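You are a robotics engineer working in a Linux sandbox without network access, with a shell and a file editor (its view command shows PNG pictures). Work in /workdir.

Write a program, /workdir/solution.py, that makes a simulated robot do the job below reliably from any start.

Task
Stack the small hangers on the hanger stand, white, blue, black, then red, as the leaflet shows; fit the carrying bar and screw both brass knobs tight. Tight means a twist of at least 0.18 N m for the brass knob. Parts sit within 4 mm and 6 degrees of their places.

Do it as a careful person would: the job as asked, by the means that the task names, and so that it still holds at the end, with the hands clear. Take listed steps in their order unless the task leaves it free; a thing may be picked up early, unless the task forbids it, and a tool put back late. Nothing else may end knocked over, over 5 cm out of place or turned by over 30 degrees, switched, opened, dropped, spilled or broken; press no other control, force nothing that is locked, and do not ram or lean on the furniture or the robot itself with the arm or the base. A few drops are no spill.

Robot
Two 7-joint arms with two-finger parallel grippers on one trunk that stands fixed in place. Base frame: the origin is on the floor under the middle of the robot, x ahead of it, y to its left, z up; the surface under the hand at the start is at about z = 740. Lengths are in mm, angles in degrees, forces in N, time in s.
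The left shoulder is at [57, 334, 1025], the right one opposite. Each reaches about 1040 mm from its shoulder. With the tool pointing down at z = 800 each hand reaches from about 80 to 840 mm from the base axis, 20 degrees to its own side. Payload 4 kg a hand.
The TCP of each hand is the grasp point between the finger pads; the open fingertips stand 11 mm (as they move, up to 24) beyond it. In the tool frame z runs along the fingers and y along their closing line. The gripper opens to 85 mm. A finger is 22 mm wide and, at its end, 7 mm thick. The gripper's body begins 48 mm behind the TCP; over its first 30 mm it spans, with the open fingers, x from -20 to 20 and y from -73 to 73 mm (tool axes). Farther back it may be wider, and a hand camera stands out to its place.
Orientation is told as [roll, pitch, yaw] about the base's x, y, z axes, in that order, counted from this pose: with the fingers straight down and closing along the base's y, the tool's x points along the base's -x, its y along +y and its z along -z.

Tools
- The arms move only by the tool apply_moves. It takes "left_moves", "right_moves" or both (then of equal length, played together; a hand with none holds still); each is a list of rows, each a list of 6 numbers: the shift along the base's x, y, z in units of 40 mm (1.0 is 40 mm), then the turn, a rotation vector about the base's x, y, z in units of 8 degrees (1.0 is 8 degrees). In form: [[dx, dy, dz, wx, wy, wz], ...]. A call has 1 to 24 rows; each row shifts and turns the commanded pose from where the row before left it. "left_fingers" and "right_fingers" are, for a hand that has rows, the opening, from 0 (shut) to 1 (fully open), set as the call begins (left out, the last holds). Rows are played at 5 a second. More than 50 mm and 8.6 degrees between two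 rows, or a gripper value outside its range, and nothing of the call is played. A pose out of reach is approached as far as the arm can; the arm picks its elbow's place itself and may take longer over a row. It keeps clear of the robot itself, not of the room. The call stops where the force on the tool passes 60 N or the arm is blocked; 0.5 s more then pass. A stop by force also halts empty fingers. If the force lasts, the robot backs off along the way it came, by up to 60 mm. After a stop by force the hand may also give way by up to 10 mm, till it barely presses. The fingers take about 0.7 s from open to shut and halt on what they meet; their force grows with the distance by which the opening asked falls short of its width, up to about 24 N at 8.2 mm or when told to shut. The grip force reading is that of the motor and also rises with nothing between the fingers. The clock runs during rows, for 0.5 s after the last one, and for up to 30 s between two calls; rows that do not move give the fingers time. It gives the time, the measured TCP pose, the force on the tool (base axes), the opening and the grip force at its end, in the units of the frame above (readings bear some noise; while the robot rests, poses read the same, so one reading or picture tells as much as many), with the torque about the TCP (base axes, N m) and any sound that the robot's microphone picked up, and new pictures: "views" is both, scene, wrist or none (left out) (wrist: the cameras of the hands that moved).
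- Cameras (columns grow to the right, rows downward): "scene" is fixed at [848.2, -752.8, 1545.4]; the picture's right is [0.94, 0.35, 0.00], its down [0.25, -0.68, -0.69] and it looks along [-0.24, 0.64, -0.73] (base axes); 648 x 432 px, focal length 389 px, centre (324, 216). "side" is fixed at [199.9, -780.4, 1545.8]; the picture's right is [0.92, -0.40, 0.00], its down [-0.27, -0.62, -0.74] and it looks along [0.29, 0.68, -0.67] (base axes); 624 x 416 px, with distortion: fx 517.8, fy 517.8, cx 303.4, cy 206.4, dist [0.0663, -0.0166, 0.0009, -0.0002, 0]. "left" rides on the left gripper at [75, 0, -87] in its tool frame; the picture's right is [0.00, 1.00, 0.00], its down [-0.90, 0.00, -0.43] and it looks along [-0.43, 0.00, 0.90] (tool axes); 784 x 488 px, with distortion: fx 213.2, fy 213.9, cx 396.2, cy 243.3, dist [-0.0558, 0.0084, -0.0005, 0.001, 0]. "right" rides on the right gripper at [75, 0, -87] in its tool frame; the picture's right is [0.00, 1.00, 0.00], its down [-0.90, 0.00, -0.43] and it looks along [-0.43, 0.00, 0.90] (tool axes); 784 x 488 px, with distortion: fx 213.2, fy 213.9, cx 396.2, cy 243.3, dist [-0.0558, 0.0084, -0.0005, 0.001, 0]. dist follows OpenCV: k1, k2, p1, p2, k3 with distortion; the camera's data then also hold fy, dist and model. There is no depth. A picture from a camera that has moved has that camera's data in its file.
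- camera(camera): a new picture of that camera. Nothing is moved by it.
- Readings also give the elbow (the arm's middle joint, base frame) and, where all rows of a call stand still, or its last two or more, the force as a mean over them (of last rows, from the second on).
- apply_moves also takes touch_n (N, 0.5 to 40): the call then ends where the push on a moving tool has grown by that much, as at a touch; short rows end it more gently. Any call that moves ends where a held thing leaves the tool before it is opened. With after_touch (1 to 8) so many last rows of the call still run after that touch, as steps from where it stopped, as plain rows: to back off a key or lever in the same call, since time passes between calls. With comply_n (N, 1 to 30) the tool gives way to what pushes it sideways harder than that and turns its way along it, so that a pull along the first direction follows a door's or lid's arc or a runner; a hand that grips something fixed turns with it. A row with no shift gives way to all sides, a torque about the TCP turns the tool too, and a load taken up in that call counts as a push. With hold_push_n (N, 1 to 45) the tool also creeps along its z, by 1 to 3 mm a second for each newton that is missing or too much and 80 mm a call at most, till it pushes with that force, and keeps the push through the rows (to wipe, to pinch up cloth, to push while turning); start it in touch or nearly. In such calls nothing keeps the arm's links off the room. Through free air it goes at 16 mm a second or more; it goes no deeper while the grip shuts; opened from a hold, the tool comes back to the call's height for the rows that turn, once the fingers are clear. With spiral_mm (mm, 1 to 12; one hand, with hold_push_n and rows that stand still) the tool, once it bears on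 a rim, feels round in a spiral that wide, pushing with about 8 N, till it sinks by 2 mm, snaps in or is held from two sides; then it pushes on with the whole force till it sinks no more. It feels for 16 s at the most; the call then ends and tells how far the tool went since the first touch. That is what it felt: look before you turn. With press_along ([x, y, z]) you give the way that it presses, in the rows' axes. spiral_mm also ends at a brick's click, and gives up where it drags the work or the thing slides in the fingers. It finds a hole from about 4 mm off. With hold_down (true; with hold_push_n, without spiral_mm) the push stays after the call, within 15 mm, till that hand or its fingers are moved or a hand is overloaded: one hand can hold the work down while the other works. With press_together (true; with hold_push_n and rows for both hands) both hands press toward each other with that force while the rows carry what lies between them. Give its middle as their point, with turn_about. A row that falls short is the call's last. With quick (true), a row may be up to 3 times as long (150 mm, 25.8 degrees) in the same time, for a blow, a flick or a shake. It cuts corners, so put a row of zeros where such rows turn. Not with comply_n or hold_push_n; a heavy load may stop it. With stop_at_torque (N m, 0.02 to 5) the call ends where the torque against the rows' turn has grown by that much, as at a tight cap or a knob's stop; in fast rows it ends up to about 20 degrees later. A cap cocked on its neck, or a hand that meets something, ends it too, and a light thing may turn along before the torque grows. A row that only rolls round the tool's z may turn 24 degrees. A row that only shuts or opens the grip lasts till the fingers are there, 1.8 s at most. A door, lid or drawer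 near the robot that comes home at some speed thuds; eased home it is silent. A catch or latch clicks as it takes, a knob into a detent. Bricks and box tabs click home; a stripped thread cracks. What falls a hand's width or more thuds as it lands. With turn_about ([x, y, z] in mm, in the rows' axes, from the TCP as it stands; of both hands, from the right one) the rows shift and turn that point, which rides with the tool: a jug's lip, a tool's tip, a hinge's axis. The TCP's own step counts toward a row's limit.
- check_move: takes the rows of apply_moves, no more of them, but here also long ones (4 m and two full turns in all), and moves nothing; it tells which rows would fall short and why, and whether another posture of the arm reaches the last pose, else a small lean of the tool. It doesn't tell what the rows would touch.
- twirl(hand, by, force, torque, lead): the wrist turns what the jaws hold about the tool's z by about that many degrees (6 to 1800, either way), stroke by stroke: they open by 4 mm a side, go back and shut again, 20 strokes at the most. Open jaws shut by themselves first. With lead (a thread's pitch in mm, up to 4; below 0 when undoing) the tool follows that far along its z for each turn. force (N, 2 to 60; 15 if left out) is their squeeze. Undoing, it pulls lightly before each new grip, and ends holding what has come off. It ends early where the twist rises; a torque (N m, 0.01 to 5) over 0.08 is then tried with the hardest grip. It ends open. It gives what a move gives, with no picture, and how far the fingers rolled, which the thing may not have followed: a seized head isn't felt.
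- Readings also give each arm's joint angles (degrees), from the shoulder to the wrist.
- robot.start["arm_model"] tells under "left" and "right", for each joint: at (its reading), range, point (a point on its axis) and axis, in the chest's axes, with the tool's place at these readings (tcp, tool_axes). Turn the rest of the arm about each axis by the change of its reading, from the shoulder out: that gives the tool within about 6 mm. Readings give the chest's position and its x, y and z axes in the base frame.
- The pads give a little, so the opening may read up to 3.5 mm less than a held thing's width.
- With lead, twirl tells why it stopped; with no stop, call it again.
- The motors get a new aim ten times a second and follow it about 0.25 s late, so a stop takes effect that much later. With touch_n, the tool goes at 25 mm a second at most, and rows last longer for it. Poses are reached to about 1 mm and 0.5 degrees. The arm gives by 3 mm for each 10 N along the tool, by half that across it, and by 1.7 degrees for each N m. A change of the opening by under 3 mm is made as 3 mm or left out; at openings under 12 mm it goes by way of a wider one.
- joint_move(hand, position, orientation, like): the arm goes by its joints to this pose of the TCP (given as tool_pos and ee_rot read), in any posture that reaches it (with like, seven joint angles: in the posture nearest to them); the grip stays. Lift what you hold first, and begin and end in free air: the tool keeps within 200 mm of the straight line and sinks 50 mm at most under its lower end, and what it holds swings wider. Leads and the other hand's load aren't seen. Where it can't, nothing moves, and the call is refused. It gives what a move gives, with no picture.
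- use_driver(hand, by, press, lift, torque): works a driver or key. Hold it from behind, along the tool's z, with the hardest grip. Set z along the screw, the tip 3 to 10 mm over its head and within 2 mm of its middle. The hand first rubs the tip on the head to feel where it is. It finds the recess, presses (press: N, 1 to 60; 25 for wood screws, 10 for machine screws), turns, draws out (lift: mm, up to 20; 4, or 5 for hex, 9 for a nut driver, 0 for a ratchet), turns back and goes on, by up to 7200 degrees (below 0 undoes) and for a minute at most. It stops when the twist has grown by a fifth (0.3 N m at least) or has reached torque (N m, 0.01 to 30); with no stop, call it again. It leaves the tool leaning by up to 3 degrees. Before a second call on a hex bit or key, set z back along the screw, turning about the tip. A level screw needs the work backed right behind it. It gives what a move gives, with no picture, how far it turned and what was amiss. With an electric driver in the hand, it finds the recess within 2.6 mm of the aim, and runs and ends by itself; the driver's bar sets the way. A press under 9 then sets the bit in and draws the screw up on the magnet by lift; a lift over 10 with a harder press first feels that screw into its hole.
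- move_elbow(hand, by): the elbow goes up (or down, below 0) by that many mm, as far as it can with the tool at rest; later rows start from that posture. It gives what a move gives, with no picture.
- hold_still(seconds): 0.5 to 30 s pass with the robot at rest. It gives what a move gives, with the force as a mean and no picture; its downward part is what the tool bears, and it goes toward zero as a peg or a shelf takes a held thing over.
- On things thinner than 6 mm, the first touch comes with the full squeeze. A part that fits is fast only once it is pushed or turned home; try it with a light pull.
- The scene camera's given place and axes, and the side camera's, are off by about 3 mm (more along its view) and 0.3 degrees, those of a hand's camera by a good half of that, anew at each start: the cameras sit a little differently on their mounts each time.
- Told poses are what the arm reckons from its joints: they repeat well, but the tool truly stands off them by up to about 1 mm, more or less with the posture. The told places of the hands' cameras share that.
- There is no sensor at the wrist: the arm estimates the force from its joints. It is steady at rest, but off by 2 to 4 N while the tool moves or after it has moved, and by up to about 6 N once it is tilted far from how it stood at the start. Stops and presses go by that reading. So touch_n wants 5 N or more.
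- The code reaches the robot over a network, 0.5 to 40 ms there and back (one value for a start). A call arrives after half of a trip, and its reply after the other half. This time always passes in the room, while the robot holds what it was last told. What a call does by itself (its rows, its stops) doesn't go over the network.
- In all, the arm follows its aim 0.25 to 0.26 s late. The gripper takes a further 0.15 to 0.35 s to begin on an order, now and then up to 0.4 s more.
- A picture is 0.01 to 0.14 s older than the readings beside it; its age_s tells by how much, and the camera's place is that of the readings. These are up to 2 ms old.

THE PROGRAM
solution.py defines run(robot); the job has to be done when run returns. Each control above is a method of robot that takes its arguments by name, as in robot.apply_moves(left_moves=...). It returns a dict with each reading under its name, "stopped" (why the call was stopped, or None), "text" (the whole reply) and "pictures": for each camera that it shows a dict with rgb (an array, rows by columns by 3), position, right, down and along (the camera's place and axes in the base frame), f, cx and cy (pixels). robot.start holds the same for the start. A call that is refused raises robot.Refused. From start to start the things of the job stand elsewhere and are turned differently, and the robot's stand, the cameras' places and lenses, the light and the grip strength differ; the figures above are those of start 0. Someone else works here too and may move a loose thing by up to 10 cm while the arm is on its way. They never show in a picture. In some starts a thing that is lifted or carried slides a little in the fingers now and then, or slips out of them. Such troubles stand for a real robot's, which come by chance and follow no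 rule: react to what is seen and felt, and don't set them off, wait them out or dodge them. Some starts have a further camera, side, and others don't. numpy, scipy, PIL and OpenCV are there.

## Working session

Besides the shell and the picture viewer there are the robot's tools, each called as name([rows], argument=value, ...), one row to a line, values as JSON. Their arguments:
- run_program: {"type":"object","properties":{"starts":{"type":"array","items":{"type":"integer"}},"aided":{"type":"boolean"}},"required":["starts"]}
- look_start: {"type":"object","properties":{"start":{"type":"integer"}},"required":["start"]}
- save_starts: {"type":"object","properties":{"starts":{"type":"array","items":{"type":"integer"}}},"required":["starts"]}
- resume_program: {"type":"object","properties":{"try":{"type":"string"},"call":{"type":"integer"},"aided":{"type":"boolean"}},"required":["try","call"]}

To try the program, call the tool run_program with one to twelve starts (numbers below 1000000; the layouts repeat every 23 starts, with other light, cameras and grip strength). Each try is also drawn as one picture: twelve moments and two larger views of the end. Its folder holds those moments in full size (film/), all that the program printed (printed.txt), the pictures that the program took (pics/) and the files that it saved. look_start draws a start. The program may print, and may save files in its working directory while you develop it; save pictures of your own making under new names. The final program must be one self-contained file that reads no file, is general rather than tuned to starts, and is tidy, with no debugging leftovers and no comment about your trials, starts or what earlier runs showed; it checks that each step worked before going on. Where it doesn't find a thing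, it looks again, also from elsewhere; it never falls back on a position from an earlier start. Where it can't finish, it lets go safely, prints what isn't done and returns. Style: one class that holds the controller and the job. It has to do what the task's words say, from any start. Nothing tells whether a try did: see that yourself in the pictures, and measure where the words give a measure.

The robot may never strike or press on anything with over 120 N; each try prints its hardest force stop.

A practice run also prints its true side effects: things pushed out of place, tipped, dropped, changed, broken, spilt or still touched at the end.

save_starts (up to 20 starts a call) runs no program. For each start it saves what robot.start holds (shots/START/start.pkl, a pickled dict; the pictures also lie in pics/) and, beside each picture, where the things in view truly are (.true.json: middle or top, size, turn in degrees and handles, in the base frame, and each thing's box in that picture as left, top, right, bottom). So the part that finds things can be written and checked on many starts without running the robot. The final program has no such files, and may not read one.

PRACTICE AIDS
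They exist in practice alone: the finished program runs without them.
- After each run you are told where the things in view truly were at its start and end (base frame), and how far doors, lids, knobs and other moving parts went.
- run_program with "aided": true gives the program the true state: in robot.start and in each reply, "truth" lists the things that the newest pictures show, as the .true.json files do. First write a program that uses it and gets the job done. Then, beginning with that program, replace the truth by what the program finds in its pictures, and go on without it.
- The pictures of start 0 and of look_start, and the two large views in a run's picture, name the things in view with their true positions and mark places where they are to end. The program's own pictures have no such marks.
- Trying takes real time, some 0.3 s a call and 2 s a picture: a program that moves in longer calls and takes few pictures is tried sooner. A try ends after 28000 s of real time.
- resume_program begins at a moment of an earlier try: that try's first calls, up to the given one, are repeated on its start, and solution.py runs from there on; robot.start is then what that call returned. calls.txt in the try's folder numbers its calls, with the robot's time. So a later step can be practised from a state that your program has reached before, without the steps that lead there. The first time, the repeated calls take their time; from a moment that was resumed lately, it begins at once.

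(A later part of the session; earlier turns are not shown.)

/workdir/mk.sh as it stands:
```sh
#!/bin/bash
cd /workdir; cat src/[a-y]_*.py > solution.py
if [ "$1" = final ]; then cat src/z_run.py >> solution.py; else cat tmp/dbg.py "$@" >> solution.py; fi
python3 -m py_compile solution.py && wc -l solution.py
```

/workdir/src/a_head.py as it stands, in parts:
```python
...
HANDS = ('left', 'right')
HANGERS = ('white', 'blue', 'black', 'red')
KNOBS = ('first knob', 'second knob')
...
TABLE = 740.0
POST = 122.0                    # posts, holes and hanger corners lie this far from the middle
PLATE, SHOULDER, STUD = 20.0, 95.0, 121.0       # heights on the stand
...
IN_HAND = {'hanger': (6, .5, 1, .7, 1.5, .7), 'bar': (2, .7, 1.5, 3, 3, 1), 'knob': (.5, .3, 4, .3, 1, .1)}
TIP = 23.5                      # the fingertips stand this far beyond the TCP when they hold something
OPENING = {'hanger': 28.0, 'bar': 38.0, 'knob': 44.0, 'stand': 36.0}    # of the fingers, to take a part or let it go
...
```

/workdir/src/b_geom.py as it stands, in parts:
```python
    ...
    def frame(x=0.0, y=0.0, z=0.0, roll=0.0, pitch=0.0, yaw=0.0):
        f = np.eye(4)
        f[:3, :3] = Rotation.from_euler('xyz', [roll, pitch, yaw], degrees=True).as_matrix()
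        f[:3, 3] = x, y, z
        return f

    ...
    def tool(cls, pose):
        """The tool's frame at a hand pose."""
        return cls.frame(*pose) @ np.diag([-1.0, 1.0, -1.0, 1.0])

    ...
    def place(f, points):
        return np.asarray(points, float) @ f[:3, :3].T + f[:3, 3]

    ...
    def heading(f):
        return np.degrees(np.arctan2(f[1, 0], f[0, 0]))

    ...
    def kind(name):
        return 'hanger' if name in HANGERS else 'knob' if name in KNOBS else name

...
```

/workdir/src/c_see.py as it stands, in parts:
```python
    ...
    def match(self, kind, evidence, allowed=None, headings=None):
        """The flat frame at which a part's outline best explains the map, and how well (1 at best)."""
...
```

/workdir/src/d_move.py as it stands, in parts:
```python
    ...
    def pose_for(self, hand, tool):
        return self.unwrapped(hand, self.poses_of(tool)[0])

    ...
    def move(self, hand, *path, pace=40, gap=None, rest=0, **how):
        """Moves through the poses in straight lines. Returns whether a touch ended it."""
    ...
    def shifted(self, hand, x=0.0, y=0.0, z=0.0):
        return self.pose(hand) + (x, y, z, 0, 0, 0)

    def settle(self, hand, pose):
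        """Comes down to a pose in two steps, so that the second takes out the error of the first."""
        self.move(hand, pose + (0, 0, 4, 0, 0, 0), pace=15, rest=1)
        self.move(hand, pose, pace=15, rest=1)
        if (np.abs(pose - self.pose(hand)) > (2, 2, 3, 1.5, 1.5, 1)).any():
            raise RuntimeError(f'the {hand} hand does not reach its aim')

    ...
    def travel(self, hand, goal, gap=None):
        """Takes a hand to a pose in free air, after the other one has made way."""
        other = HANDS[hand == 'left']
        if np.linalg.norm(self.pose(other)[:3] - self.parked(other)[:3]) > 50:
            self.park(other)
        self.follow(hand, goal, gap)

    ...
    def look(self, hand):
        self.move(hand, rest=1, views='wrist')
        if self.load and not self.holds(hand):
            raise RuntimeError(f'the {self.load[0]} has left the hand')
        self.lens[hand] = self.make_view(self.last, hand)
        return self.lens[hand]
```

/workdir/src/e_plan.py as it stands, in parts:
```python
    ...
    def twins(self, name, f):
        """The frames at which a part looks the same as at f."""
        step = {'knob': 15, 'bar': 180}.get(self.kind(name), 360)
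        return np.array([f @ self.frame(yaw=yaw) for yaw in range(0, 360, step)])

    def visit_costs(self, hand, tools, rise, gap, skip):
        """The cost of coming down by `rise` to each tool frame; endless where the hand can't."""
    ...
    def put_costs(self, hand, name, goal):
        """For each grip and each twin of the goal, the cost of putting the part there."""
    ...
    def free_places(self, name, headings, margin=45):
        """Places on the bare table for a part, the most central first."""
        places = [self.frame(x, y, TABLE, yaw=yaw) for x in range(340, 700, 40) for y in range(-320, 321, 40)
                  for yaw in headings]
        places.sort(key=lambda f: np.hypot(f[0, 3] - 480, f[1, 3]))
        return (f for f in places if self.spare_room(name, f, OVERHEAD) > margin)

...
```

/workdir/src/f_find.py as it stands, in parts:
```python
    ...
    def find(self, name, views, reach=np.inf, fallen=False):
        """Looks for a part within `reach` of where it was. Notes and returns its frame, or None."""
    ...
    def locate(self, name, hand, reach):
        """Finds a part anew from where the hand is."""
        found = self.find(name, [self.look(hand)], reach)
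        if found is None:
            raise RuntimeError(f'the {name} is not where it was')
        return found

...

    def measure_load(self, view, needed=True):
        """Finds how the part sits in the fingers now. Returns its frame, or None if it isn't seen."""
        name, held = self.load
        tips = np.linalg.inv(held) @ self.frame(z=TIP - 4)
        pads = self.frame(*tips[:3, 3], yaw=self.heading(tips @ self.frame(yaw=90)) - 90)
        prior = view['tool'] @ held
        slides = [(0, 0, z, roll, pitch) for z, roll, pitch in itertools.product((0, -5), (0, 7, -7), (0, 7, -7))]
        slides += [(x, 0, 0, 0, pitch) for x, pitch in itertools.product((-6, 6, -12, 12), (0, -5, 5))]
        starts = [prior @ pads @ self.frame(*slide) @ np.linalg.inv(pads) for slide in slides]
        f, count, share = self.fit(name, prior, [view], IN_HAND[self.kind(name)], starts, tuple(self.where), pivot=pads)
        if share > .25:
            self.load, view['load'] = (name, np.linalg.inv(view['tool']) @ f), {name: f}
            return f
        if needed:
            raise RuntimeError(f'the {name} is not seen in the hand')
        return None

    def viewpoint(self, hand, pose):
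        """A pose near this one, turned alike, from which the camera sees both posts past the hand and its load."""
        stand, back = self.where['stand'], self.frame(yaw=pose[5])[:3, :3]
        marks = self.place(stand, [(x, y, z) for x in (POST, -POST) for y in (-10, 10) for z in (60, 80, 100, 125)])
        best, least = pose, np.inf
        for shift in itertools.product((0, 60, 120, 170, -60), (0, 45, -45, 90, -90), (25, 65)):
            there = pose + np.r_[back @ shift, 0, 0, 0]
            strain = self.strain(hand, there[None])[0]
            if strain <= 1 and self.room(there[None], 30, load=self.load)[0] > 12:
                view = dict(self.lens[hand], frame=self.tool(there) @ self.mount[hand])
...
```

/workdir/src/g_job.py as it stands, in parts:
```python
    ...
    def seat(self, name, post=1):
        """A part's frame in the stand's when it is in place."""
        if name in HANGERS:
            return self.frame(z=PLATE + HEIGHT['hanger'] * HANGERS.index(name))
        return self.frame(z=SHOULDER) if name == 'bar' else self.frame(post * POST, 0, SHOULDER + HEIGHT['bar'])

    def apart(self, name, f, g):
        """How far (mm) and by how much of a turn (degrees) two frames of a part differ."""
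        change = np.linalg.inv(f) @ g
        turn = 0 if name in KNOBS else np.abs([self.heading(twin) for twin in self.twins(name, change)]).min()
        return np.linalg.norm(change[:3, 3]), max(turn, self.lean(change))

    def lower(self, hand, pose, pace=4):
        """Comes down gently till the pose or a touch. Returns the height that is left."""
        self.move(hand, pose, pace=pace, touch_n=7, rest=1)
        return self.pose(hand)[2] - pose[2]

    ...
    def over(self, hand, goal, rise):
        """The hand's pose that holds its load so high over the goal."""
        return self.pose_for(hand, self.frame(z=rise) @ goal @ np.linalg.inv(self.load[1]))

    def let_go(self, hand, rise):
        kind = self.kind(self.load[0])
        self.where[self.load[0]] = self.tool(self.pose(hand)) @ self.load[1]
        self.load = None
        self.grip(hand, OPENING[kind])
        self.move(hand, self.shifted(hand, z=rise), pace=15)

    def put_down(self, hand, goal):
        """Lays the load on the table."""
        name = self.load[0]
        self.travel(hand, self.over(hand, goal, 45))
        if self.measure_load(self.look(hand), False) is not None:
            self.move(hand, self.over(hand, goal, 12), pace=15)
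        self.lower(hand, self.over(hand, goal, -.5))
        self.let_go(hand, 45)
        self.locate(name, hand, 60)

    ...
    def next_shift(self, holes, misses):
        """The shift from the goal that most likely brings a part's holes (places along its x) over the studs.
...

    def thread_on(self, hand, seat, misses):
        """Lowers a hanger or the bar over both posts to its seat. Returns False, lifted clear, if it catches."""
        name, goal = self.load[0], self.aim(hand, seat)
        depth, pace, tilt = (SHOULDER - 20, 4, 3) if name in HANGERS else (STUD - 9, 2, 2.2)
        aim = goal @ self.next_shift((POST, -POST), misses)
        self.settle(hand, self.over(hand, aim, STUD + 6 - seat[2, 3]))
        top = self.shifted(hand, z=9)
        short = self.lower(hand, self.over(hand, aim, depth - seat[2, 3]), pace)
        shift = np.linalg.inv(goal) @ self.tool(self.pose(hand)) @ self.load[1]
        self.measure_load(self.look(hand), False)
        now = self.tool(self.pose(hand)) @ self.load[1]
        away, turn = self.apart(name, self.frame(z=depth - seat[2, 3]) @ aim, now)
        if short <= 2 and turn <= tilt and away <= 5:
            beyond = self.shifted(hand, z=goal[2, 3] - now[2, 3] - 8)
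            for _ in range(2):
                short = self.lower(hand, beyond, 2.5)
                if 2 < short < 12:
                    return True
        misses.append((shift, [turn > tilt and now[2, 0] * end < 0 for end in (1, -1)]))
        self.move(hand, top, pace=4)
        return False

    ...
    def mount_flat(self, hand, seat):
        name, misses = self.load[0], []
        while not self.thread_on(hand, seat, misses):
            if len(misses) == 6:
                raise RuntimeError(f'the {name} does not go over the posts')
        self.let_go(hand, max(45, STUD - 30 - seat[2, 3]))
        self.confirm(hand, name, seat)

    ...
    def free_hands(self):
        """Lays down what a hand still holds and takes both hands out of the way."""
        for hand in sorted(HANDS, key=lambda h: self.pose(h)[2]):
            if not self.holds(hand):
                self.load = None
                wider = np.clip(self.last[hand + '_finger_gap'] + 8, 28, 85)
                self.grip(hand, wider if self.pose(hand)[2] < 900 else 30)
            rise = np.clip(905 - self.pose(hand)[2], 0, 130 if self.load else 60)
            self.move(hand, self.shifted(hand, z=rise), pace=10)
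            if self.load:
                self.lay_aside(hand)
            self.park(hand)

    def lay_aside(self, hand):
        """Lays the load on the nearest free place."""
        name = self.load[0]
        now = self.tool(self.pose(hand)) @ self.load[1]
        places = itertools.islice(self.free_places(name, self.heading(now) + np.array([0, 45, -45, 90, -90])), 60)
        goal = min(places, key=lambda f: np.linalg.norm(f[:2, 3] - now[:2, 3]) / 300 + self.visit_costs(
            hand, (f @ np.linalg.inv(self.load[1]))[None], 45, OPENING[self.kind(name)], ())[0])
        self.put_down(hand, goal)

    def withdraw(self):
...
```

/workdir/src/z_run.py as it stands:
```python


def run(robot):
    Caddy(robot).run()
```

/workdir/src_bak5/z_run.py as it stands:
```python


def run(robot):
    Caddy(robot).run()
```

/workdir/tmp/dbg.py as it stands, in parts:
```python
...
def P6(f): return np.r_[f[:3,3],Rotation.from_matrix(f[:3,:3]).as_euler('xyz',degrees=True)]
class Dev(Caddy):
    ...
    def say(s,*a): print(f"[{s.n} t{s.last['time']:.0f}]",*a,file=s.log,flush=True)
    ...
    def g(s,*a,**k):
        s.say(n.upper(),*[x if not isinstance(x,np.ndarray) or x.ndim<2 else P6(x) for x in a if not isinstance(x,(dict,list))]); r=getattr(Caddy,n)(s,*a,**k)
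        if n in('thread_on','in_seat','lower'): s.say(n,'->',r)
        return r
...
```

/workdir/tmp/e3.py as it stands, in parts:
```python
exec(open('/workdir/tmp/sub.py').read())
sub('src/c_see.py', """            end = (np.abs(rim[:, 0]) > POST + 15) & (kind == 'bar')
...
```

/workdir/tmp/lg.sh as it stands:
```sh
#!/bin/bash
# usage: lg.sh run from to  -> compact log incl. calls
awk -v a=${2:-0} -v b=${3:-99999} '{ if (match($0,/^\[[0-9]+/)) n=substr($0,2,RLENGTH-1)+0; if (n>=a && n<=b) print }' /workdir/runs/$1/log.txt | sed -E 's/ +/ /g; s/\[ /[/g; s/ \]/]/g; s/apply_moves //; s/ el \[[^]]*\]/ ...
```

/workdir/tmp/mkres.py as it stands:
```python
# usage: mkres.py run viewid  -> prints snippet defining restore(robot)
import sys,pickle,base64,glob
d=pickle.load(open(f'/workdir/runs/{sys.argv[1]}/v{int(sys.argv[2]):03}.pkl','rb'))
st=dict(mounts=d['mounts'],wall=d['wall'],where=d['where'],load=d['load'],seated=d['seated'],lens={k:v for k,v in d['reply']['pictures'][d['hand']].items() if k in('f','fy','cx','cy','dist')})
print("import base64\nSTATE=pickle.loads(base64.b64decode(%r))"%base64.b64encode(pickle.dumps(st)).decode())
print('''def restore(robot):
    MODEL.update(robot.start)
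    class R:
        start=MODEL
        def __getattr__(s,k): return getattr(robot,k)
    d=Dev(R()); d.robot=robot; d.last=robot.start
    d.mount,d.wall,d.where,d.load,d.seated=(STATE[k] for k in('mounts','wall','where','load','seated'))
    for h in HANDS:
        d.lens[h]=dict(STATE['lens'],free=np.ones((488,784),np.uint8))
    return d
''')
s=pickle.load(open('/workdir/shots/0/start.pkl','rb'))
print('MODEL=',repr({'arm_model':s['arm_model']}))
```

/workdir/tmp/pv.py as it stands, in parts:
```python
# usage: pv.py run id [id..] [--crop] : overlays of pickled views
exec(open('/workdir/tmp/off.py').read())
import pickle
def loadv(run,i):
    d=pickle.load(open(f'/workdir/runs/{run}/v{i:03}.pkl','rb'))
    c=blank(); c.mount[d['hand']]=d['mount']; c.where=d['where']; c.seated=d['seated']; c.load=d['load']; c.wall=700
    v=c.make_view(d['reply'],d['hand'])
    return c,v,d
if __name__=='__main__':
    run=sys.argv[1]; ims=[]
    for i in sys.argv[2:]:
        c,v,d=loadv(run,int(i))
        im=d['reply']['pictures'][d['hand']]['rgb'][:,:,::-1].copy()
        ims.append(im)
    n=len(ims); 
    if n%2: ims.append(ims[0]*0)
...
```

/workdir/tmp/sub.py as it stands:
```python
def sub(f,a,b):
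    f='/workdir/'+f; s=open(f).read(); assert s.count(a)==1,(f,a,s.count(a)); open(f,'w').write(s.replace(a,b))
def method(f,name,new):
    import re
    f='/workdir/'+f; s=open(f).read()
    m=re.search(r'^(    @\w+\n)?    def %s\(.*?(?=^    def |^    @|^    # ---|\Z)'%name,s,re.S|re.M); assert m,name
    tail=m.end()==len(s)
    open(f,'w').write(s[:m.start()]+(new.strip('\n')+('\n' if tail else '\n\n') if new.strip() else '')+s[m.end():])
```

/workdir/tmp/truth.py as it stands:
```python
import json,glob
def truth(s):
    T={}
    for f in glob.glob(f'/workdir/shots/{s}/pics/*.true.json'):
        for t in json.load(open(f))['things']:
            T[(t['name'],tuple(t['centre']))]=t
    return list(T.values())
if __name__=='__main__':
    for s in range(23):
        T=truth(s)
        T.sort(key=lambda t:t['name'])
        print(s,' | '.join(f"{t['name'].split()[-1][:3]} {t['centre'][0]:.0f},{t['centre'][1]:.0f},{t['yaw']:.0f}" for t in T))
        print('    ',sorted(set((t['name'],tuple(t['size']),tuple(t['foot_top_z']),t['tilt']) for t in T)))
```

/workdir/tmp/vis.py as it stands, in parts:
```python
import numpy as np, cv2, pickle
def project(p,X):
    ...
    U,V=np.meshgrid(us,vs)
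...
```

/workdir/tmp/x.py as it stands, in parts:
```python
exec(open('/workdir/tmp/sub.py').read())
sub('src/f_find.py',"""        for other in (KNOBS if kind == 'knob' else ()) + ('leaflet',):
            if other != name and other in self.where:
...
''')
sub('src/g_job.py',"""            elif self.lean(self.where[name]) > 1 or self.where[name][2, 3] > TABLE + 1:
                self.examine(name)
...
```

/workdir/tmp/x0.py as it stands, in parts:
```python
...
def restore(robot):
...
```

```bash
cd /workdir && cat tmp/k3.py | head -40; cat tmp/off.py; nproc; cat tmp/inj.py | head -70
```

```text
import sys; A=sys.argv; __name__='x'
exec(open('/workdir/tmp/pv.py').read())
import re,os
def terr(c,T,name,f):
    kind=c.kind(name); nm={'hanger':'small hanger','knob':'brass knob','bar':'carrying bar','stand':'hanger stand'}[kind]
    p=c.place(f,{'hanger':(0,60.5,5),'knob':(0,0,11),'bar':(0,0,6),'stand':(0,28,60)}[kind]); T=[t for t in T if t['name']==nm]
    if not T: return None
    t=min(T,key=lambda t:np.linalg.norm(p-t['centre']))
    return np.r_[(p-t['centre'])@c.frame(yaw=c.heading(f))[:3,:3],0 if kind=='knob' else (c.heading(f)-t['yaw']+90)%180-90,c.lean(f)-t['tilt']]
def evalu(runs,want,verbose=True):
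  E=[]
  for run in runs:
    load=None; out=[]
    for line in open(f'/workdir/runs/{run}/log.txt'):
        if 'PICK' in line: load=None
        m=re.search(r'fit measure_load (.*) \[(\d+)\]',line)
        if m and Caddy.kind(m[1])==want:
            c,v,d=loadv(run,int(m[2]))
            if load: c.load=load
            R=[]; fit=c.fit; c.fit=lambda *a,**k:(R.append(fit(*a,**k)),R[-1])[1]
            t=time.time(); f=c.measure_load(v,False); load=c.load; e=terr(c,d["reply"]["truth"],m[1],v["tool"]@load[1])
            if e is None: continue
            E.append(np.r_[e,R[-1][2],time.time()-t]); out.append(f"{m[2]}:{e[0]:.1f},{e[1]:.1f},{e[2]:.1f}|{R[-1][2]:.2f}")
    if verbose: print(run,*out)
  E=np.array(E); print('mean',E.mean(0),'\nsd',E.std(0),'\nmax',np.abs(E).max(0),'min share',E[:,5].min())
if len(A)>1: evalu(A[2:],A[1])
import sys,time; sys.path.insert(0,'/workdir/tmp')
from vis import L
from truth import truth
import glob
exec(''.join(open(f).read() for f in sorted(glob.glob('/workdir/src/[a-y]_*.py'))))
np.set_printoptions(precision=2,suppress=True,linewidth=170)
def blank():
    c=Caddy.__new__(Caddy); c.shapes=c.make_shapes()
    m=np.eye(4); a=np.arcsin(.430); m[:3]=np.c_[[0,1,0],[-np.cos(a),0,-np.sin(a)],[-np.sin(a),0,np.cos(a)],[75.1,0,-87.5]]
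    c.mount={'left':m.copy(),'right':m.copy()}; return c
def true_frames(T):
    F={}
    H=sorted([t for t in T if t['name']=='small hanger'],key=lambda t:(t['centre'][1]>0,t['centre'][0]))
    for t,n in zip(H,('white','red','black','blue')): F[n]=Caddy.frame(*t['centre'][:2],740,yaw=t['yaw'])@Caddy.frame(0,-60.5)
    K=list(KNOBS)
    for t in T:
        f=Caddy.frame(*t['centre'][:2],740,yaw=t['yaw'])
        if t['name']=='hanger stand': F['stand']=f@Caddy.frame(0,-28)
        if t['name']=='carrying bar': F['bar']=f
        if t['name']=='brass knob' and K: F[K.pop(0)]=f
    return F
def asreply(p,h='right'):
    return {'pictures':{h:p},h+'_tool_pos':p['tool'][0],h+'_ee_rot':p['tool'][1],h+'_finger_gap':p['tool'][2]}
def draw(c,view,items,others={},z=1,im=None):
    if im is None:
        im=np.uint8(np.clip(view['rgb']*[170,130,90],0,255))[:,:,::-1].copy(); im[view['free']==0,0]+=60
        im=cv2.resize(im,None,fx=z,fy=z,interpolation=cv2.INTER_CUBIC)
    for n,f in items.items():
        p,nr,co=c.visible_edges(n,f,view,{k:v for k,v in others.items() if k!=n})
        if not len(p): continue
        uv=c.project(view,c.place(f,p)); o,w=c.edge_offsets(view,uv,nr,co,1.5)
        for q,a,b in zip(uv,o,w):
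            cv2.circle(im,tuple(np.int32((q+.5)*z)),0 if z<2 else 1,(0,255,0) if b>.5 and abs(a)<1 else (0,0,255),-1)
    return im
def cal(c,s):
    R=[L(f) for f in (f'/workdir/shots/{s}/start.pkl',f'/workdir/runs/012_start{s}/v1.pkl',f'/workdir/runs/012_start{s}/v2.pkl')]
    for h in HANDS: c.calibrate(h,R)
    return R
def pose(f): return np.r_[f[:3,3],Rotation.from_matrix(f[:3,:3]).as_euler('xyz',degrees=True)]
2

class Inj(Dev):
    maxt=16; parts=ORDER; times=1
    def __init__(s,robot):
        super().__init__(robot); s.dropped=[]; s.count=None
        s.rng=np.random.default_rng(int(abs(robot.start['left_tool_pos'][0])*10)+SEED)
    def pick(s,name,*a):
        r=super().pick(name,*a)
        s.count=int(s.rng.integers(1,SPAN)) if r and name in s.parts and s.dropped.count(name)<s.times else None
        return r
    def move(s,hand,*path,**k):
        if s.load and s.count is not None and sys._getframe(1).f_code.co_name=='follow':
            if s.count>=len(path): s.count-=len(path)
            else:
                name=s.load[0]; n=s.count; s.count=None; s.dropped.append(name)
                if n: super().move(hand,*path[:n],pace=45)
                s.say('INJECT',name,P6(s.tool(s.pose(hand))@s.load[1]))
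                try: super().move(hand,*path[n:n+4],pace=45,gap=WIDTH[s.kind(name)]+14,rest=3)
                finally: s.grip(hand,0)
                raise RuntimeError('inj '+name)
        return super().move(hand,*path,**k)
def run(robot):
    d=Inj(robot); t0=time.process_time()
    try: d.run()
    except Exception as e:
        d.say(traceback.format_exc()); print('EXC',repr(e))
    print('seated',len(d.seated),'tight',len(d.tight),'cpu',round(time.process_time()-t0))
SEED=0; SPAN=16
```

```bash
cd /workdir && cat > tmp/e1.py <<'EOF'
exec(open('/workdir/tmp/sub.py').read())
method('src/f_find.py','measure_load','''    def measure_load(self, view, needed=True):
        """Finds how the part sits in the fingers now. Returns its frame, or None if it isn't seen."""
        name, held = self.load
        tips = np.linalg.inv(held) @ self.frame(z=TIP - 4)
        pads = self.frame(*tips[:3, 3], yaw=self.heading(tips @ self.frame(yaw=90)) - 90)
        prior, spread, rolls = view['tool'] @ held, np.array(IN_HAND[self.kind(name)]), (0, 7, -7)
        if name == 'bar' and np.linalg.norm((prior - self.where['stand'])[:2, 3]) < 20:
            spread[3], rolls = .2, (0,)         # the edges of the hangers below it can look like a roll
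        slides = [(0, 0, z, roll, pitch) for z, roll, pitch in itertools.product((0, -5), rolls, (0, 7, -7))]
        slides += [(x, 0, 0, 0, pitch) for x, pitch in itertools.product((-6, 6, -12, 12), (0, -5, 5))]
        swings = [(0, 0, 0, 0, side * pitch) for pitch in range(13, 50, 6) for side in (1, -1)]
        fits = []
        for tries in (slides,) if name in KNOBS else (slides, swings):
            starts = [prior @ pads @ self.frame(*slide) @ np.linalg.inv(pads) for slide in tries]
            fit = self.fit(name, prior, [view], spread, starts, tuple(self.where), pivot=pads)
            fits += [fit] * bool(fit[2] > (.25 if tries is slides else .5))
            if fit[2] > .5:
                break
        if fits:
            f = max(fits, key=self.merit)[0]
            self.load, view['load'] = (name, np.linalg.inv(view['tool']) @ f), {name: f}
            return f
        if needed:
            raise RuntimeError(f'the {name} is not seen in the hand')
        return None
''')
method('src/g_job.py','thread_on','''    def end_heights(self, hand):
        """How high over the table the two ends of the load are, by a new picture."""
        self.measure_load(self.look(hand), False)
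        return self.place(self.tool(self.pose(hand)) @ self.load[1], [(POST, 0, 0), (-POST, 0, 0)])[:, 2] - TABLE

    def press_bar(self, hand, goal, home):
        """Presses the bar down from one stud at least to the hand's pose `home`; an end that stays up is swung in."""
        pose, swings = home, [side * angle for angle in (.4, .8, 1.2, 1.6) for side in (1, -1)]
        for _ in range(len(swings) + 3):
            short = self.lower(hand, pose - (0, 0, 8, 0, 0, 0), 2.5)
            ends = self.end_heights(hand) - SHOULDER
            if short < 12.5 and ends.max() < 13:
                return
            if swings and np.ptp(ends) > 13:
                pivot = goal @ self.frame(POST * np.sign(ends[1] - ends[0]))
                swing = pivot @ self.frame(yaw=swings.pop(0)) @ np.linalg.inv(pivot)
                pose, up = self.pose_for(hand, swing @ self.tool(home)), self.shifted(hand, z=3)
                self.move(hand, up, np.r_[pose[:2], up[2], pose[3:]], pace=3, rest=1)
        self.let_go(hand, 45)
        raise RuntimeError('the bar does not go down on both studs')

    def thread_on(self, hand, seat, misses):
        """Lowers a hanger or the bar over both posts to its seat. Returns False, lifted clear, if it catches."""
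        name, goal = self.load[0], self.aim(hand, seat)
        depth, pace = (SHOULDER - 20, 4) if name in HANGERS else (STUD - 9, 2)
        aim = goal @ self.next_shift((POST, -POST), misses)
        self.settle(hand, self.over(hand, aim, STUD + 6 - seat[2, 3]))
        home = self.over(hand, aim, 0)
        short = self.lower(hand, self.over(hand, aim, depth - seat[2, 3]), pace)
        shift = np.linalg.inv(goal) @ self.tool(self.pose(hand)) @ self.load[1]
        ends = self.end_heights(hand)
        if name == 'bar' and (short <= 2 or ends.min() < STUD - 6):
            self.press_bar(hand, aim, home)
            return True
        now = self.tool(self.pose(hand)) @ self.load[1]
        away, turn = self.apart(name, self.frame(z=depth - seat[2, 3]) @ aim, now)
        if short <= 2 and turn <= 3 and away <= 5:
            beyond = self.shifted(hand, z=goal[2, 3] - now[2, 3] - 8)
            for _ in range(2):
                if 2 < self.lower(hand, beyond, 2.5) < 12:
                    return True
            ends = self.end_heights(hand)
        misses.append((shift, ends < ends.max() - 13))
        self.move(hand, self.shifted(hand, z=STUD + 15 - ends.min()), pace=4)
        return False
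''')
method('src/g_job.py','put_down','''    def put_down(self, hand, goal, rise=45):
        """Lays the load on the table, coming from so high over it."""
        name = self.load[0]
        self.travel(hand, self.over(hand, goal, rise))
        if self.measure_load(self.look(hand), False) is not None:
            self.move(hand, self.over(hand, goal, 12), pace=15)
        self.lower(hand, self.over(hand, goal, -.5))
        self.let_go(hand, 45)
        self.locate(name, hand, 60)
''')
method('src/g_job.py','lay_aside','''    def lay_aside(self, hand):
        """Lays the load on the nearest free place, from high enough for one that hangs askew."""
        name, rise = self.load[0], 45 if self.load[0] in KNOBS else 110
        now = self.tool(self.pose(hand)) @ self.load[1]
        places = itertools.islice(self.free_places(name, self.heading(now) + np.array([0, 45, -45, 90, -90])), 60)
        goal = min(places, key=lambda f: np.linalg.norm(f[:2, 3] - now[:2, 3]) / 300 + self.visit_costs(
            hand, (f @ np.linalg.inv(self.load[1]))[None], rise, OPENING[self.kind(name)], ())[0])
        self.put_down(hand, goal, rise)
''')
EOF
python3 tmp/e1.py && ./mk.sh && python3 tmp/u4.py 2>&1 | tail -14
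```

```text
1567 solution.py
181 [791.6  -7.9 816.2 -11.4 -27.1  89.1] n240 sh0.88 held [ -46.7    4.1   31.5 -168.2   27.4 -174.8] holes [[-112.5, 190.4, 43.9], [127.6, 147.0, 45.0]]
185 [719.6   1.1 969.3 -11.8 -27.3  99.3] n184 sh0.87 held [ -47.3    3.6   31.8 -169.9   27.4 -175.7] holes [[-131.1, 90.4, 197.5], [112.9, 89.8, 197.6]]
188 [633.9 -14.6 905.2 -10.1 -27.5  98.9] n169 sh0.80 held [ -47.3    3.6   31.9 -169.9   27.5 -175.6] holes [[-122.0, 1.9, 133.4], [122.0, 2.8, 133.2]]
192 [630.7 -14.3 892.4 -18.6 -26.9 102.8] n165 sh0.78 held [ -47.2    3.5   31.8 -169.9   28.  -175.7] holes [[-122.3, 2.7, 120.7], [121.7, 3.7, 121.7]]
197 [721.7   0.7 969.3 -11.9 -27.9 100. ] n184 sh0.88 held [ -47.5    3.4   31.9 -170.7   28.  -176.1] holes [[-130.8, 90.7, 197.8], [113.2, 92.9, 197.4]]
200 [633.6 -14.7 905.3  -9.8 -27.8  98.8] n172 sh0.82 held [ -47.6    3.4   31.9 -170.6   28.1 -176.1] holes [[-122.0, 1.2, 132.8], [122.0, 2.6, 133.7]]
205 [630.2 -15.6 882.8 -16.6 -27.8 101.8] n162 sh0.78 held [ -47.9    3.3   31.9 -170.6   28.9 -175.9] holes [[-121.6, 2.0, 110.1], [122.4, 1.9, 112.0]]
209 [720.1   0.4 968.7 -12.5 -28.6  99.8] n182 sh0.87 held [ -48.     3.1   32.1 -171.5   29.1 -176.5] holes [[-131.0, 90.8, 196.3], [113.0, 91.1, 197.1]]
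212 [634.  -15.4 905.1  -8.9 -29.3  98.3] n165 sh0.80 held [ -47.9    2.9   31.7 -171.5   29.3 -176.4] holes [[-121.8, 1.2, 133.6], [122.2, 2.3, 133.3]]
217 [631.7 -15.1 885.3 -15.5 -28.9 102.6] n149 sh0.77 held [ -50.4    3.    31.4 -170.9   35.4 -175.9] holes [[-120.7, 1.5, 97.0], [122.0, 3.5, 121.9]]
221 [722.7  -1.2 929.7 -14.3 -34.4 101.2] n25 sh0.36 held [ -50.4    3.    31.4 -170.9   35.4 -175.9] holes [[-98.8, 103.8, 77.2], [109.1, 88.5, 203.9]]
232 [ 535.5 -193.3  822.5  -14.3  -34.9  145.2] n17 sh0.41 held [ -49.7    2.8   33.3 -171.1   28.4 -175.6] holes [[100.2, -213.7, -6.2], [267.1, -62.5, 87.8]]
```

```bash
cd /workdir && cat > tmp/e2.py <<'EOF'
exec(open('/workdir/tmp/sub.py').read())
method('src/f_find.py','measure_load','''    def measure_load(self, view, needed=True):
        """Finds how the part sits in the fingers now. Returns its frame, or None if it isn't seen."""
        def best_of(moves):
            starts = [prior @ pads @ self.frame(*move) @ np.linalg.inv(pads) for move in moves]
            return self.fit(name, prior, [view], spread, starts, tuple(self.where), pivot=pads)

        name, held = self.load
        tips = np.linalg.inv(held) @ self.frame(z=TIP - 4)
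        pads = self.frame(*tips[:3, 3], yaw=self.heading(tips @ self.frame(yaw=90)) - 90)
        prior, spread, rolls = view['tool'] @ held, np.array(IN_HAND[self.kind(name)]), (0, 7, -7)
        if name == 'bar' and np.linalg.norm((prior - self.where['stand'])[:2, 3]) < 20:
            spread[3], rolls = .2, (0,)         # the edges of the hangers below it can look like a roll
        slides = [(0, 0, z, roll, pitch) for z, roll, pitch in itertools.product((0, -5), rolls, (0, 7, -7))]
        slides += [(x, 0, 0, 0, pitch) for x, pitch in itertools.product((-6, 6, -12, 12), (0, -5, 5))]
        f, count, share = best_of(slides)
        if share < .5 and name not in KNOBS:    # it may have swung far about the fingertips
            swung = best_of([(0, 0, 0, 0, side * pitch) for pitch in range(13, 50, 6) for side in (1, -1)])
            if swung[1] > count + 25 and swung[2] > .5:
                f, count, share = swung
        if share > .25:
            self.load, view['load'] = (name, np.linalg.inv(view['tool']) @ f), {name: f}
            return f
        if needed:
            raise RuntimeError(f'the {name} is not seen in the hand')
        return None
''')
EOF
python3 tmp/e2.py && ./mk.sh
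for rv in "034_start50 34" "029_start45 35" "029_start42 0" "029_start35 0" "029_start36 39"; do set -- $rv; echo $1; grep -m1 "measure_load bar" runs/$1/log.txt | cut -c1-60; done
python3 - <<'EOF'
import pickle,re
for r in "034_start50 029_start45 029_start42 029_start35 029_start36".split():
    for l in open(f'/workdir/runs/{r}/log.txt'):
        m=re.search(r'measure_load bar \[(\d+)',l)
        if m:
            d=pickle.load(open(f'/workdir/runs/{r}/v{int(m[1]):03}.pkl','rb')); t=d['reply']['time']
            C=[x.strip() for x in open(f'/workdir/runs/{r}/calls.txt') if re.match(r'\d+ ',x) and abs(float(x.split()[1])-t)<1.0]
            print(r,m[1],d['hand'],t,C); break
EOF
head -3 runs/034_start50/calls.txt; cat tmp/r.py | tail -22 | cut -c1-200
```

```text
1567 solution.py
034_start50
[128 t240]  fit measure_load bar [34] [800.7  37.7 783.4  -0
029_start45
[127 t239]  fit measure_load bar [35] [ 773.8   23.7  784.8 
029_start42
[142 t264]  fit measure_load bar [38] [737.1  -0.3 783.2  -0
029_start35
[155 t294]  fit measure_load bar [40] [808.5  14.9 783.6  -2
029_start36
[161 t314]  fit measure_load bar [39] [796.8  95.6 783.7  -3
034_start50 34 right 240.0 ['149 239.3 s apply_moves', '150 240.0 s apply_moves']
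029_start45 35 right 238.9 ['147 238.2 s apply_moves', '148 238.9 s apply_moves', '149 239.2 s check_move']
029_start42 38 left 263.6 ['166 262.8 s apply_moves', '167 263.6 s apply_moves', '168 264.4 s check_move']
029_start35 40 right 294.0 ['179 293.3 s apply_moves', '180 294.0 s apply_moves']
029_start36 39 left 314.1 ['191 313.4 s apply_moves', '192 314.1 s apply_moves']
1 0.2 s check_move
2 1.9 s apply_moves
3 2.7 s move_elbow
Dev.maxt=1
```

```bash
cd /workdir && python3 - <<'EOF'
import subprocess,re
out=''
L=[("034_start50",34,240.0,1,.85),("029_start45",35,238.9,-1,-1.1),("029_start42",38,263.6,1,-.9),("029_start35",40,294.0,-1,.9),("029_start36",39,314.1,1,1.2)]
S='STATES={}\n'
for r,v,t,e,y in L:
    txt=subprocess.run(['python3','tmp/mkres.py',r,str(v)],capture_output=True,text=True).stdout
    line=txt.split('\n')[1]
    S+=line.replace('STATE=',f'STATES[{t}]={e},{y},')+'\n'
rest='\n'.join(txt.split('\n')[2:])
open('tmp/r.py','w').write('import base64\n'+S+rest+'''
def run(robot):
    global STATE
    end,yaw,STATE=STATES[min(STATES,key=lambda t:abs(t-robot.start['time']))]
    d=restore(robot); hand=min(HANDS,key=lambda h:abs(d.last[h+'_finger_gap']-25.5))
    ns=d.next_shift
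    d.next_shift=lambda holes,misses:ns(holes,misses)@d.frame(end*POST)@d.frame(yaw=yaw)@d.frame(-end*POST)
    d.measure_load(d.look(hand))
    put=d.put_costs(hand,'bar',d.where['stand']@d.seat('bar'))
    G=d.grips['bar'][0]; g=np.abs(G-np.linalg.inv(d.load[1]))[:,:3]@(30,30,30,1)
    seat=d.twins('bar',d.seat('bar'))[put[g.sum(1).argmin()].argmin()]
    st=d.where['stand'].copy()
    try: d.mount_flat(hand,seat)
    except Exception as e: d.say(traceback.format_exc()); print('EXC',repr(e))
    d.find('stand',[d.look(hand)],40); print('stand moved',P6(np.linalg.inv(st)@d.where['stand']))
''')
EOF
./mk.sh tmp/r.py
```

```text
1601 solution.py
```

resume_program(try="034_start50", call=150, aided=true)

```text
start 50: the program ran to its end; ended at 282 s after 29 calls; force stops 0; side effects: none; picture: runs/035_start50/film.png
truly, at the start (base frame, mm): hanger stand middle [660.0, 35.0, 800.0], turned -86.0 degrees; small hanger middle [482.0, -353.0, 745.0], turned 100.0 degrees; small hanger middle [759.0, 365.0, 745.0], turned -94.0 degrees; small hanger middle [401.0, 225.0, 745.0], turned 97.0 degrees; small hanger middle [770.0, -294.0, 745.0], turned -94.0 degrees; carrying bar middle [811.0, 44.0, 746.0], turned -96.0 degrees; brass knob middle [454.0, -5.0, 751.0], turned -131.0 degrees; brass knob middle [518.0, -72.0, 751.0], turned -113.0 degrees
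truly, at the end (base frame, mm): hanger stand middle [660.0, 34.0, 800.0], turned -85.0 degrees; small hanger middle [693.0, 36.0, 765.0], turned -85.0 degrees; small hanger middle [694.0, 36.0, 775.0], turned -85.0 degrees; small hanger middle [693.0, 36.0, 785.0], turned -85.0 degrees; small hanger middle [693.0, 37.0, 795.0], turned -85.0 degrees; carrying bar middle [633.0, 30.0, 841.0], turned -85.0 degrees; brass knob middle [454.0, -5.0, 751.0], turned -131.0 degrees; brass knob middle [518.0, -72.0, 751.0], turned -113.0 degrees; leaflet middle [965.0, 104.0, 873.0], turned -91.0 degrees
stand moved [0.6 1.5 0.  0.  0.  0.5]
```

```bash
cd /workdir && W=200 tmp/lg.sh 035_start50 | grep -v match
```

```text
[1 t241] . right 1 [791.9 -7.7 816.1 -11.1 -27.9 88.8] F [0. -2.1 -0.5] Tz 0.03 gap 26.8 39.9 q7 -92.7 -98 
[1 t241] fit best_of bar [1] [800.8 37.6 783.5 -0.8 0.1 84.] d [-0.2 -0.3 -0.6 -1. 0.4 0.3] n200 sh0.91 err [-0.2 0.7 -0.5] -0.0 tilt 0
[1 t241] THREAD_ON right [0. 0. 95. 0. 0. 180.]
[1 t241] AIM right [0. 0. 95. 0. 0. 180.]
[2 t244] . right 9 [720.3 0.7 971.2 -10.2 -27.9 98.6] F [0.6 -1.6 -0.5] Tz -0.07 gap 26.8 39.9 q7 -90.7 -95 
[3 t245] . right 1 [720.3 0.8 971. -10.2 -27.9 98.6] F [0.5 -1.6 -0.6] Tz -0.07 gap 26.8 39.8 q7 -90.6 -95 
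[3 t245] fit best_of bar [2] [720.7 47. 938.2 -0.2 0.2 94.2] d [0. -0. -0.2 -0.2 0.1 0.] n191 sh0.87 err [-0.4 1. -0.8] 0.2 tilt 1
[3 t245] fit find stand [2] [633.4 32.6 740.1 0. 0. -85.3] d [0.2 1.9 0.1 0. 0. 0.3] n135 sh0.66 err [1.3 -0.1 0.1] 0.7 tilt 0
[3 t245] fit find stand [2] [635.7 31.3 740.2 -0. -0. -84.5] d [1.7 0.5 0.2 -0. -0. -0.5] n138 sh0.71 err [3.6 -1. 0.2] 1.5 tilt 0
[4 t248] . right 5 [633.3 -13.3 906. -9.8 -27.9 98.8] F [0.4 -2.4 -0.8] Tz -0.15 gap 26.8 40.2 q7 -76.9 -82 
[5 t249] . right 1 [633.7 -13.4 906.2 -9.8 -27.9 98.7] F [0.3 -2.5 -0.8] Tz -0.16 gap 26.8 39.7 q7 -76.9 -82 
[5 t249] fit best_of bar [3] [633.6 32.7 873.2 0.2 0.3 94.5] d [-0. -0. -0.1 -0. 0.1 -0.] n179 sh0.82 err [-0.4 0.8 -0.8] -0.5 tilt 1
[5 t249] fit aim stand [3] [633.2 31.9 740.1 -0. -0. -85.6] d [0.7 -0.2 0.1 -0. -0. -0.3] n73 sh0.86 err [1.1 -1. 0.1] 0.4 tilt 0
[5 t249] fit aim stand [2, 3] [632.7 33. 738.6 -0.1 0.1 -85.6] d [-0.5 -0.6 -1.4 -0.1 0.1 -0.2] n209 sh0.73 err [0.6 0.1 -1.4] 0.4 tilt 0
[6 t251] . right 2 [635.8 -13.4 903.3 -10.4 -28.4 100.] F [-0.7 -2.4 -1.] Tz -0.1 gap 26.8 39.7 q7 -75.1 -80 
[7 t252] . right 2 [634.8 -13.7 899.7 -9.8 -28.3 99.7] F [0.1 -1.9 -1.7] Tz 0.12 gap 26.8 40.1 q7 -75.4 -81 
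[7 t252] LOWER right [635.2 -13.3 884.7 -10. -28.2 -260.4] 2
[8 t255] . right 9 [634.8 -12.9 886.6 -9.6 -28.2 99.5] F [-0.9 -1.1 2.1] Tz -0.09 gap 26.4 40.1 q7 -74.7 -80 stopped in row 9 (right hand): the force on the tool changed by as much as was asked; the c
[8 t255] lower -> 1.9185538117455962
[9 t255] . right 1 [634.8 -12.9 886.6 -9.7 -28.2 99.5] F [-0.9 -1.3 1.6] Tz -0.1 gap 26.4 39.9 q7 -74.6 -80 
[9 t255] fit best_of bar [4] [634.3 32.3 850.1 0.3 5.2 94.9] d [-1.1 -0.2 -3.8 0. 5.2 -0.5] n168 sh0.82 err [0.3 -0.1 0.] -0.1 tilt 5
[9 t255] LOWER right [635.2 -13.3 859.7 -10. -28.2 -260.4] 2.5
[10 t258] . right 12 [634.8 -12.5 885.4 -9.6 -28.2 99.5] F [0.4 -0.6 0.6] Tz -0.04 gap 26.4 39.8 q7 -74.6 -80 stopped in row 4 (right hand): the force on the tool changed by as much as was asked; the 
[10 t258] lower -> 25.71855381174555
[11 t258] . right 1 [634.8 -12.5 885.4 -9.6 -28.2 99.5] F [0.2 -0.7 0.3] Tz -0.03 gap 26.4 39.3 q7 -74.6 -80 
[11 t258] fit best_of bar [5] [634.3 32.6 848.7 0.3 5.6 94.8] d [-0.1 -0.1 -0.1 -0. 0.4 -0.1] n163 sh0.80 err [0.3 0.2 -0.3] -0.2 tilt 6
[12 t260] . right 3 [635.7 -12.5 887.9 -9.9 -28.4 100.1] F [-2.1 -0.2 -1.1] Tz 0.19 gap 26.4 39.4 q7 -74.2 -79 
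[12 t260] LOWER right [636.4 -13.2 859.7 -10. -28.2 -260.] 2.5
[13 t262] . right 13 [636.4 -12.7 886.2 -10.1 -28.3 100.2] F [-0.9 -1.6 1.2] Tz 0.18 gap 26.4 39.5 q7 -73.9 -79 stopped in row 4 (right hand): the force on the tool changed by as much as was asked; th
[13 t262] lower -> 26.518553811745733
[14 t262] . right 1 [636.4 -12.7 886.2 -10.1 -28.4 100.2] F [-0.7 -0.1 0.9] Tz 0.16 gap 26.4 39.8 q7 -73.9 -79 
[14 t262] fit best_of bar [6] [635.4 32.6 850.4 -0.1 5. 95.6] d [-0. 0.4 0.6 -0. -0.4 0.4] n161 sh0.79 err [-0.6 0.1 0.3] -0.4 tilt 6
[15 t264] . right 3 [633.7 -12.7 888. -9.9 -28.5 99.2] F [0. 0.9 -1.3] Tz 0.11 gap 26.4 39.7 q7 -74.5 -80 
[15 t264] LOWER right [634. -13.4 859.7 -10. -28.2 -260.8] 2.5
[16 t266] . right 13 [633.7 -12.9 885.8 -10.1 -28.4 99.1] F [-0.1 1.1 1.5] Tz -0.03 gap 26.4 39.4 q7 -74.4 -79 stopped in row 5 (right hand): the force on the tool changed by as much as was asked; the
[16 t266] lower -> 26.11855381174564
[17 t266] . right 1 [633.8 -12.8 885.9 -10.2 -28.2 99.1] F [0.7 1.6 0.9] Tz -0.01 gap 26.4 39.7 q7 -74.5 -80 
[17 t266] fit best_of bar [7] [633.6 32.3 850.1 -0.2 5.1 94.7] d [-0.1 0.2 0.1 -0. -0.1 0.2] n161 sh0.79 err [-0.5 -0.1 0.] -0.3 tilt 6
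[18 t268] . right 4 [637. -12.3 887.8 -9.8 -28.4 100.3] F [0.2 3.5 -1.1] Tz 0.01 gap 26.4 39.6 q7 -74.3 -79 
[18 t268] LOWER right [637.6 -13.1 859.7 -10. -28.2 -259.6] 2.5
[19 t270] . right 13 [637.9 -13. 885.9 -9.9 -28.3 100.4] F [-1.8 1.9 1.5] Tz -0.04 gap 26.4 39.7 q7 -74.0 -79 stopped in row 4 (right hand): the force on the tool changed by as much as was asked; the 
[19 t270] lower -> 26.21855381174555
[20 t270] . right 1 [638. -12.9 885.9 -10. -28.2 100.5] F [-1.5 2.7 0.5] Tz -0.01 gap 26.4 39.9 q7 -74.1 -79 
[20 t270] fit best_of bar [8] [636.6 32.2 849.7 -0. 5.4 96.1] d [0. -0.1 -0.3 -0. 0.2 -0.1] n157 sh0.77 err [-0.5 -0.3 -0.3] 0.1 tilt 6
[21 t273] . right 4 [632.2 -13.4 888.1 -9.7 -28.2 98.9] F [2.7 1.5 0.6] Tz 0.23 gap 26.4 40.6 q7 -75.0 -80 
[21 t273] LOWER right [632.9 -13.5 859.7 -10. -28.2 -261.2] 2.5
[22 t276] . right 13 [633.1 -15.8 867.7 -10.1 -28.2 98.6] F [-0.1 -0.3 2.2] Tz 0.25 gap 26.4 39.9 q7 -73.0 -78 stopped in row 12 (right hand): the force on the tool changed by as much as was asked; th
[22 t276] lower -> 8.018553811745619
[23 t276] . right 1 [633.2 -15.8 867.7 -9.9 -28.2 98.5] F [-1.5 -1. 2.5] Tz 0.21 gap 26.4 40.0 q7 -73.2 -78 
[23 t276] fit best_of bar [9] [632.8 30.4 834.7 -0. 0.2 94.9] d [0.9 0.4 3.3 -0.1 -5.1 0.7] n163 sh0.75 err [-0.2 0.5 -1.3] -0.1 tilt 2
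[23 t276] thread_on -> True
[24 t279] . right 5 [634. -15.6 868. -10.1 -28. 98.5] F [-0.2 -0.4 2.] Tz -0.01 gap 38.0 0.0 q7 -73.3 -78 
[25 t280] . right 3 [633.3 -15.9 912.5 -10.1 -28. 98.5] F [-0.5 -1.4 0.7] Tz -0.15 gap 38.0 0.0 q7 -77.4 -83 
[25 t280] CONFIRM right bar [0. 0. 95. 0. 0. 180.]
[26 t281] . right 1 [633.4 -15.9 912.7 -10.1 -28. 98.5] F [-0.4 -1.2 0.6] Tz -0.14 gap 38.0 0.1 q7 -77.3 -83 
[26 t281] IN_SEAT bar [0. 0. 95. 0. 0. 180.]
[26 t281] in_seat -> True
[27 t282] . right 1 [633.4 -15.9 912.6 -10.1 -28. 98.5] F [-0.4 -1.2 0.7] Tz -0.15 gap 38.0 0.1 q7 -77.3 -83 
[27 t282] fit find stand [11] [632.8 32.2 740.4 -0.1 -0. -85.1] d [0.7 -0. 0.4 -0.1 -0. 0.4] n250 sh0.78 err [0.8 0.6 0.4] -0.1 tilt 0
[27 t282] fit find stand [11] [633.3 26.8 740.4 -0.1 -0. -85.2] d [0.3 1.3 0.4 -0.1 -0. -1.2] n239 sh0.72 err [1.3 -4.8 0.4] -0.2 tilt 0
```

resume_program(try="029_start45", call=148, aided=true)

```text
start 45: the program ran to its end; ended at 312 s after 54 calls; force stops 0; side effects: none; picture: runs/036_start45/film.png
truly, at the start (base frame, mm): hanger stand middle [551.0, -28.0, 800.0], turned -173.0 degrees; small hanger middle [462.0, -201.0, 745.0], turned 1.0 degrees; small hanger middle [750.0, 358.0, 745.0], turned -89.0 degrees; small hanger middle [473.0, 375.0, 745.0], turned 9.0 degrees; small hanger middle [774.0, -278.0, 745.0], turned -86.0 degrees; carrying bar middle [784.0, 29.0, 746.0], turned -104.0 degrees; brass knob middle [492.0, 89.0, 751.0], turned -83.0 degrees; brass knob middle [545.0, 84.0, 751.0], turned -142.0 degrees
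truly, at the end (base frame, mm): hanger stand middle [550.0, -28.0, 800.0], turned -173.0 degrees; small hanger middle [556.0, -59.0, 765.0], turned -173.0 degrees; small hanger middle [553.0, -59.0, 775.0], turned -173.0 degrees; small hanger middle [554.0, -60.0, 785.0], turned -173.0 degrees; small hanger middle [553.0, -61.0, 795.0], turned -173.0 degrees; carrying bar middle [546.0, 9.0, 841.0], turned -177.0 degrees; brass knob middle [492.0, 89.0, 751.0], turned -83.0 degrees; brass knob middle [545.0, 84.0, 751.0], turned -142.0 degrees; leaflet middle [960.0, 126.0, 873.0], turned -89.0 degrees
stand moved [-2.3 -2.2  0.   0.   0.  -0.1]
```

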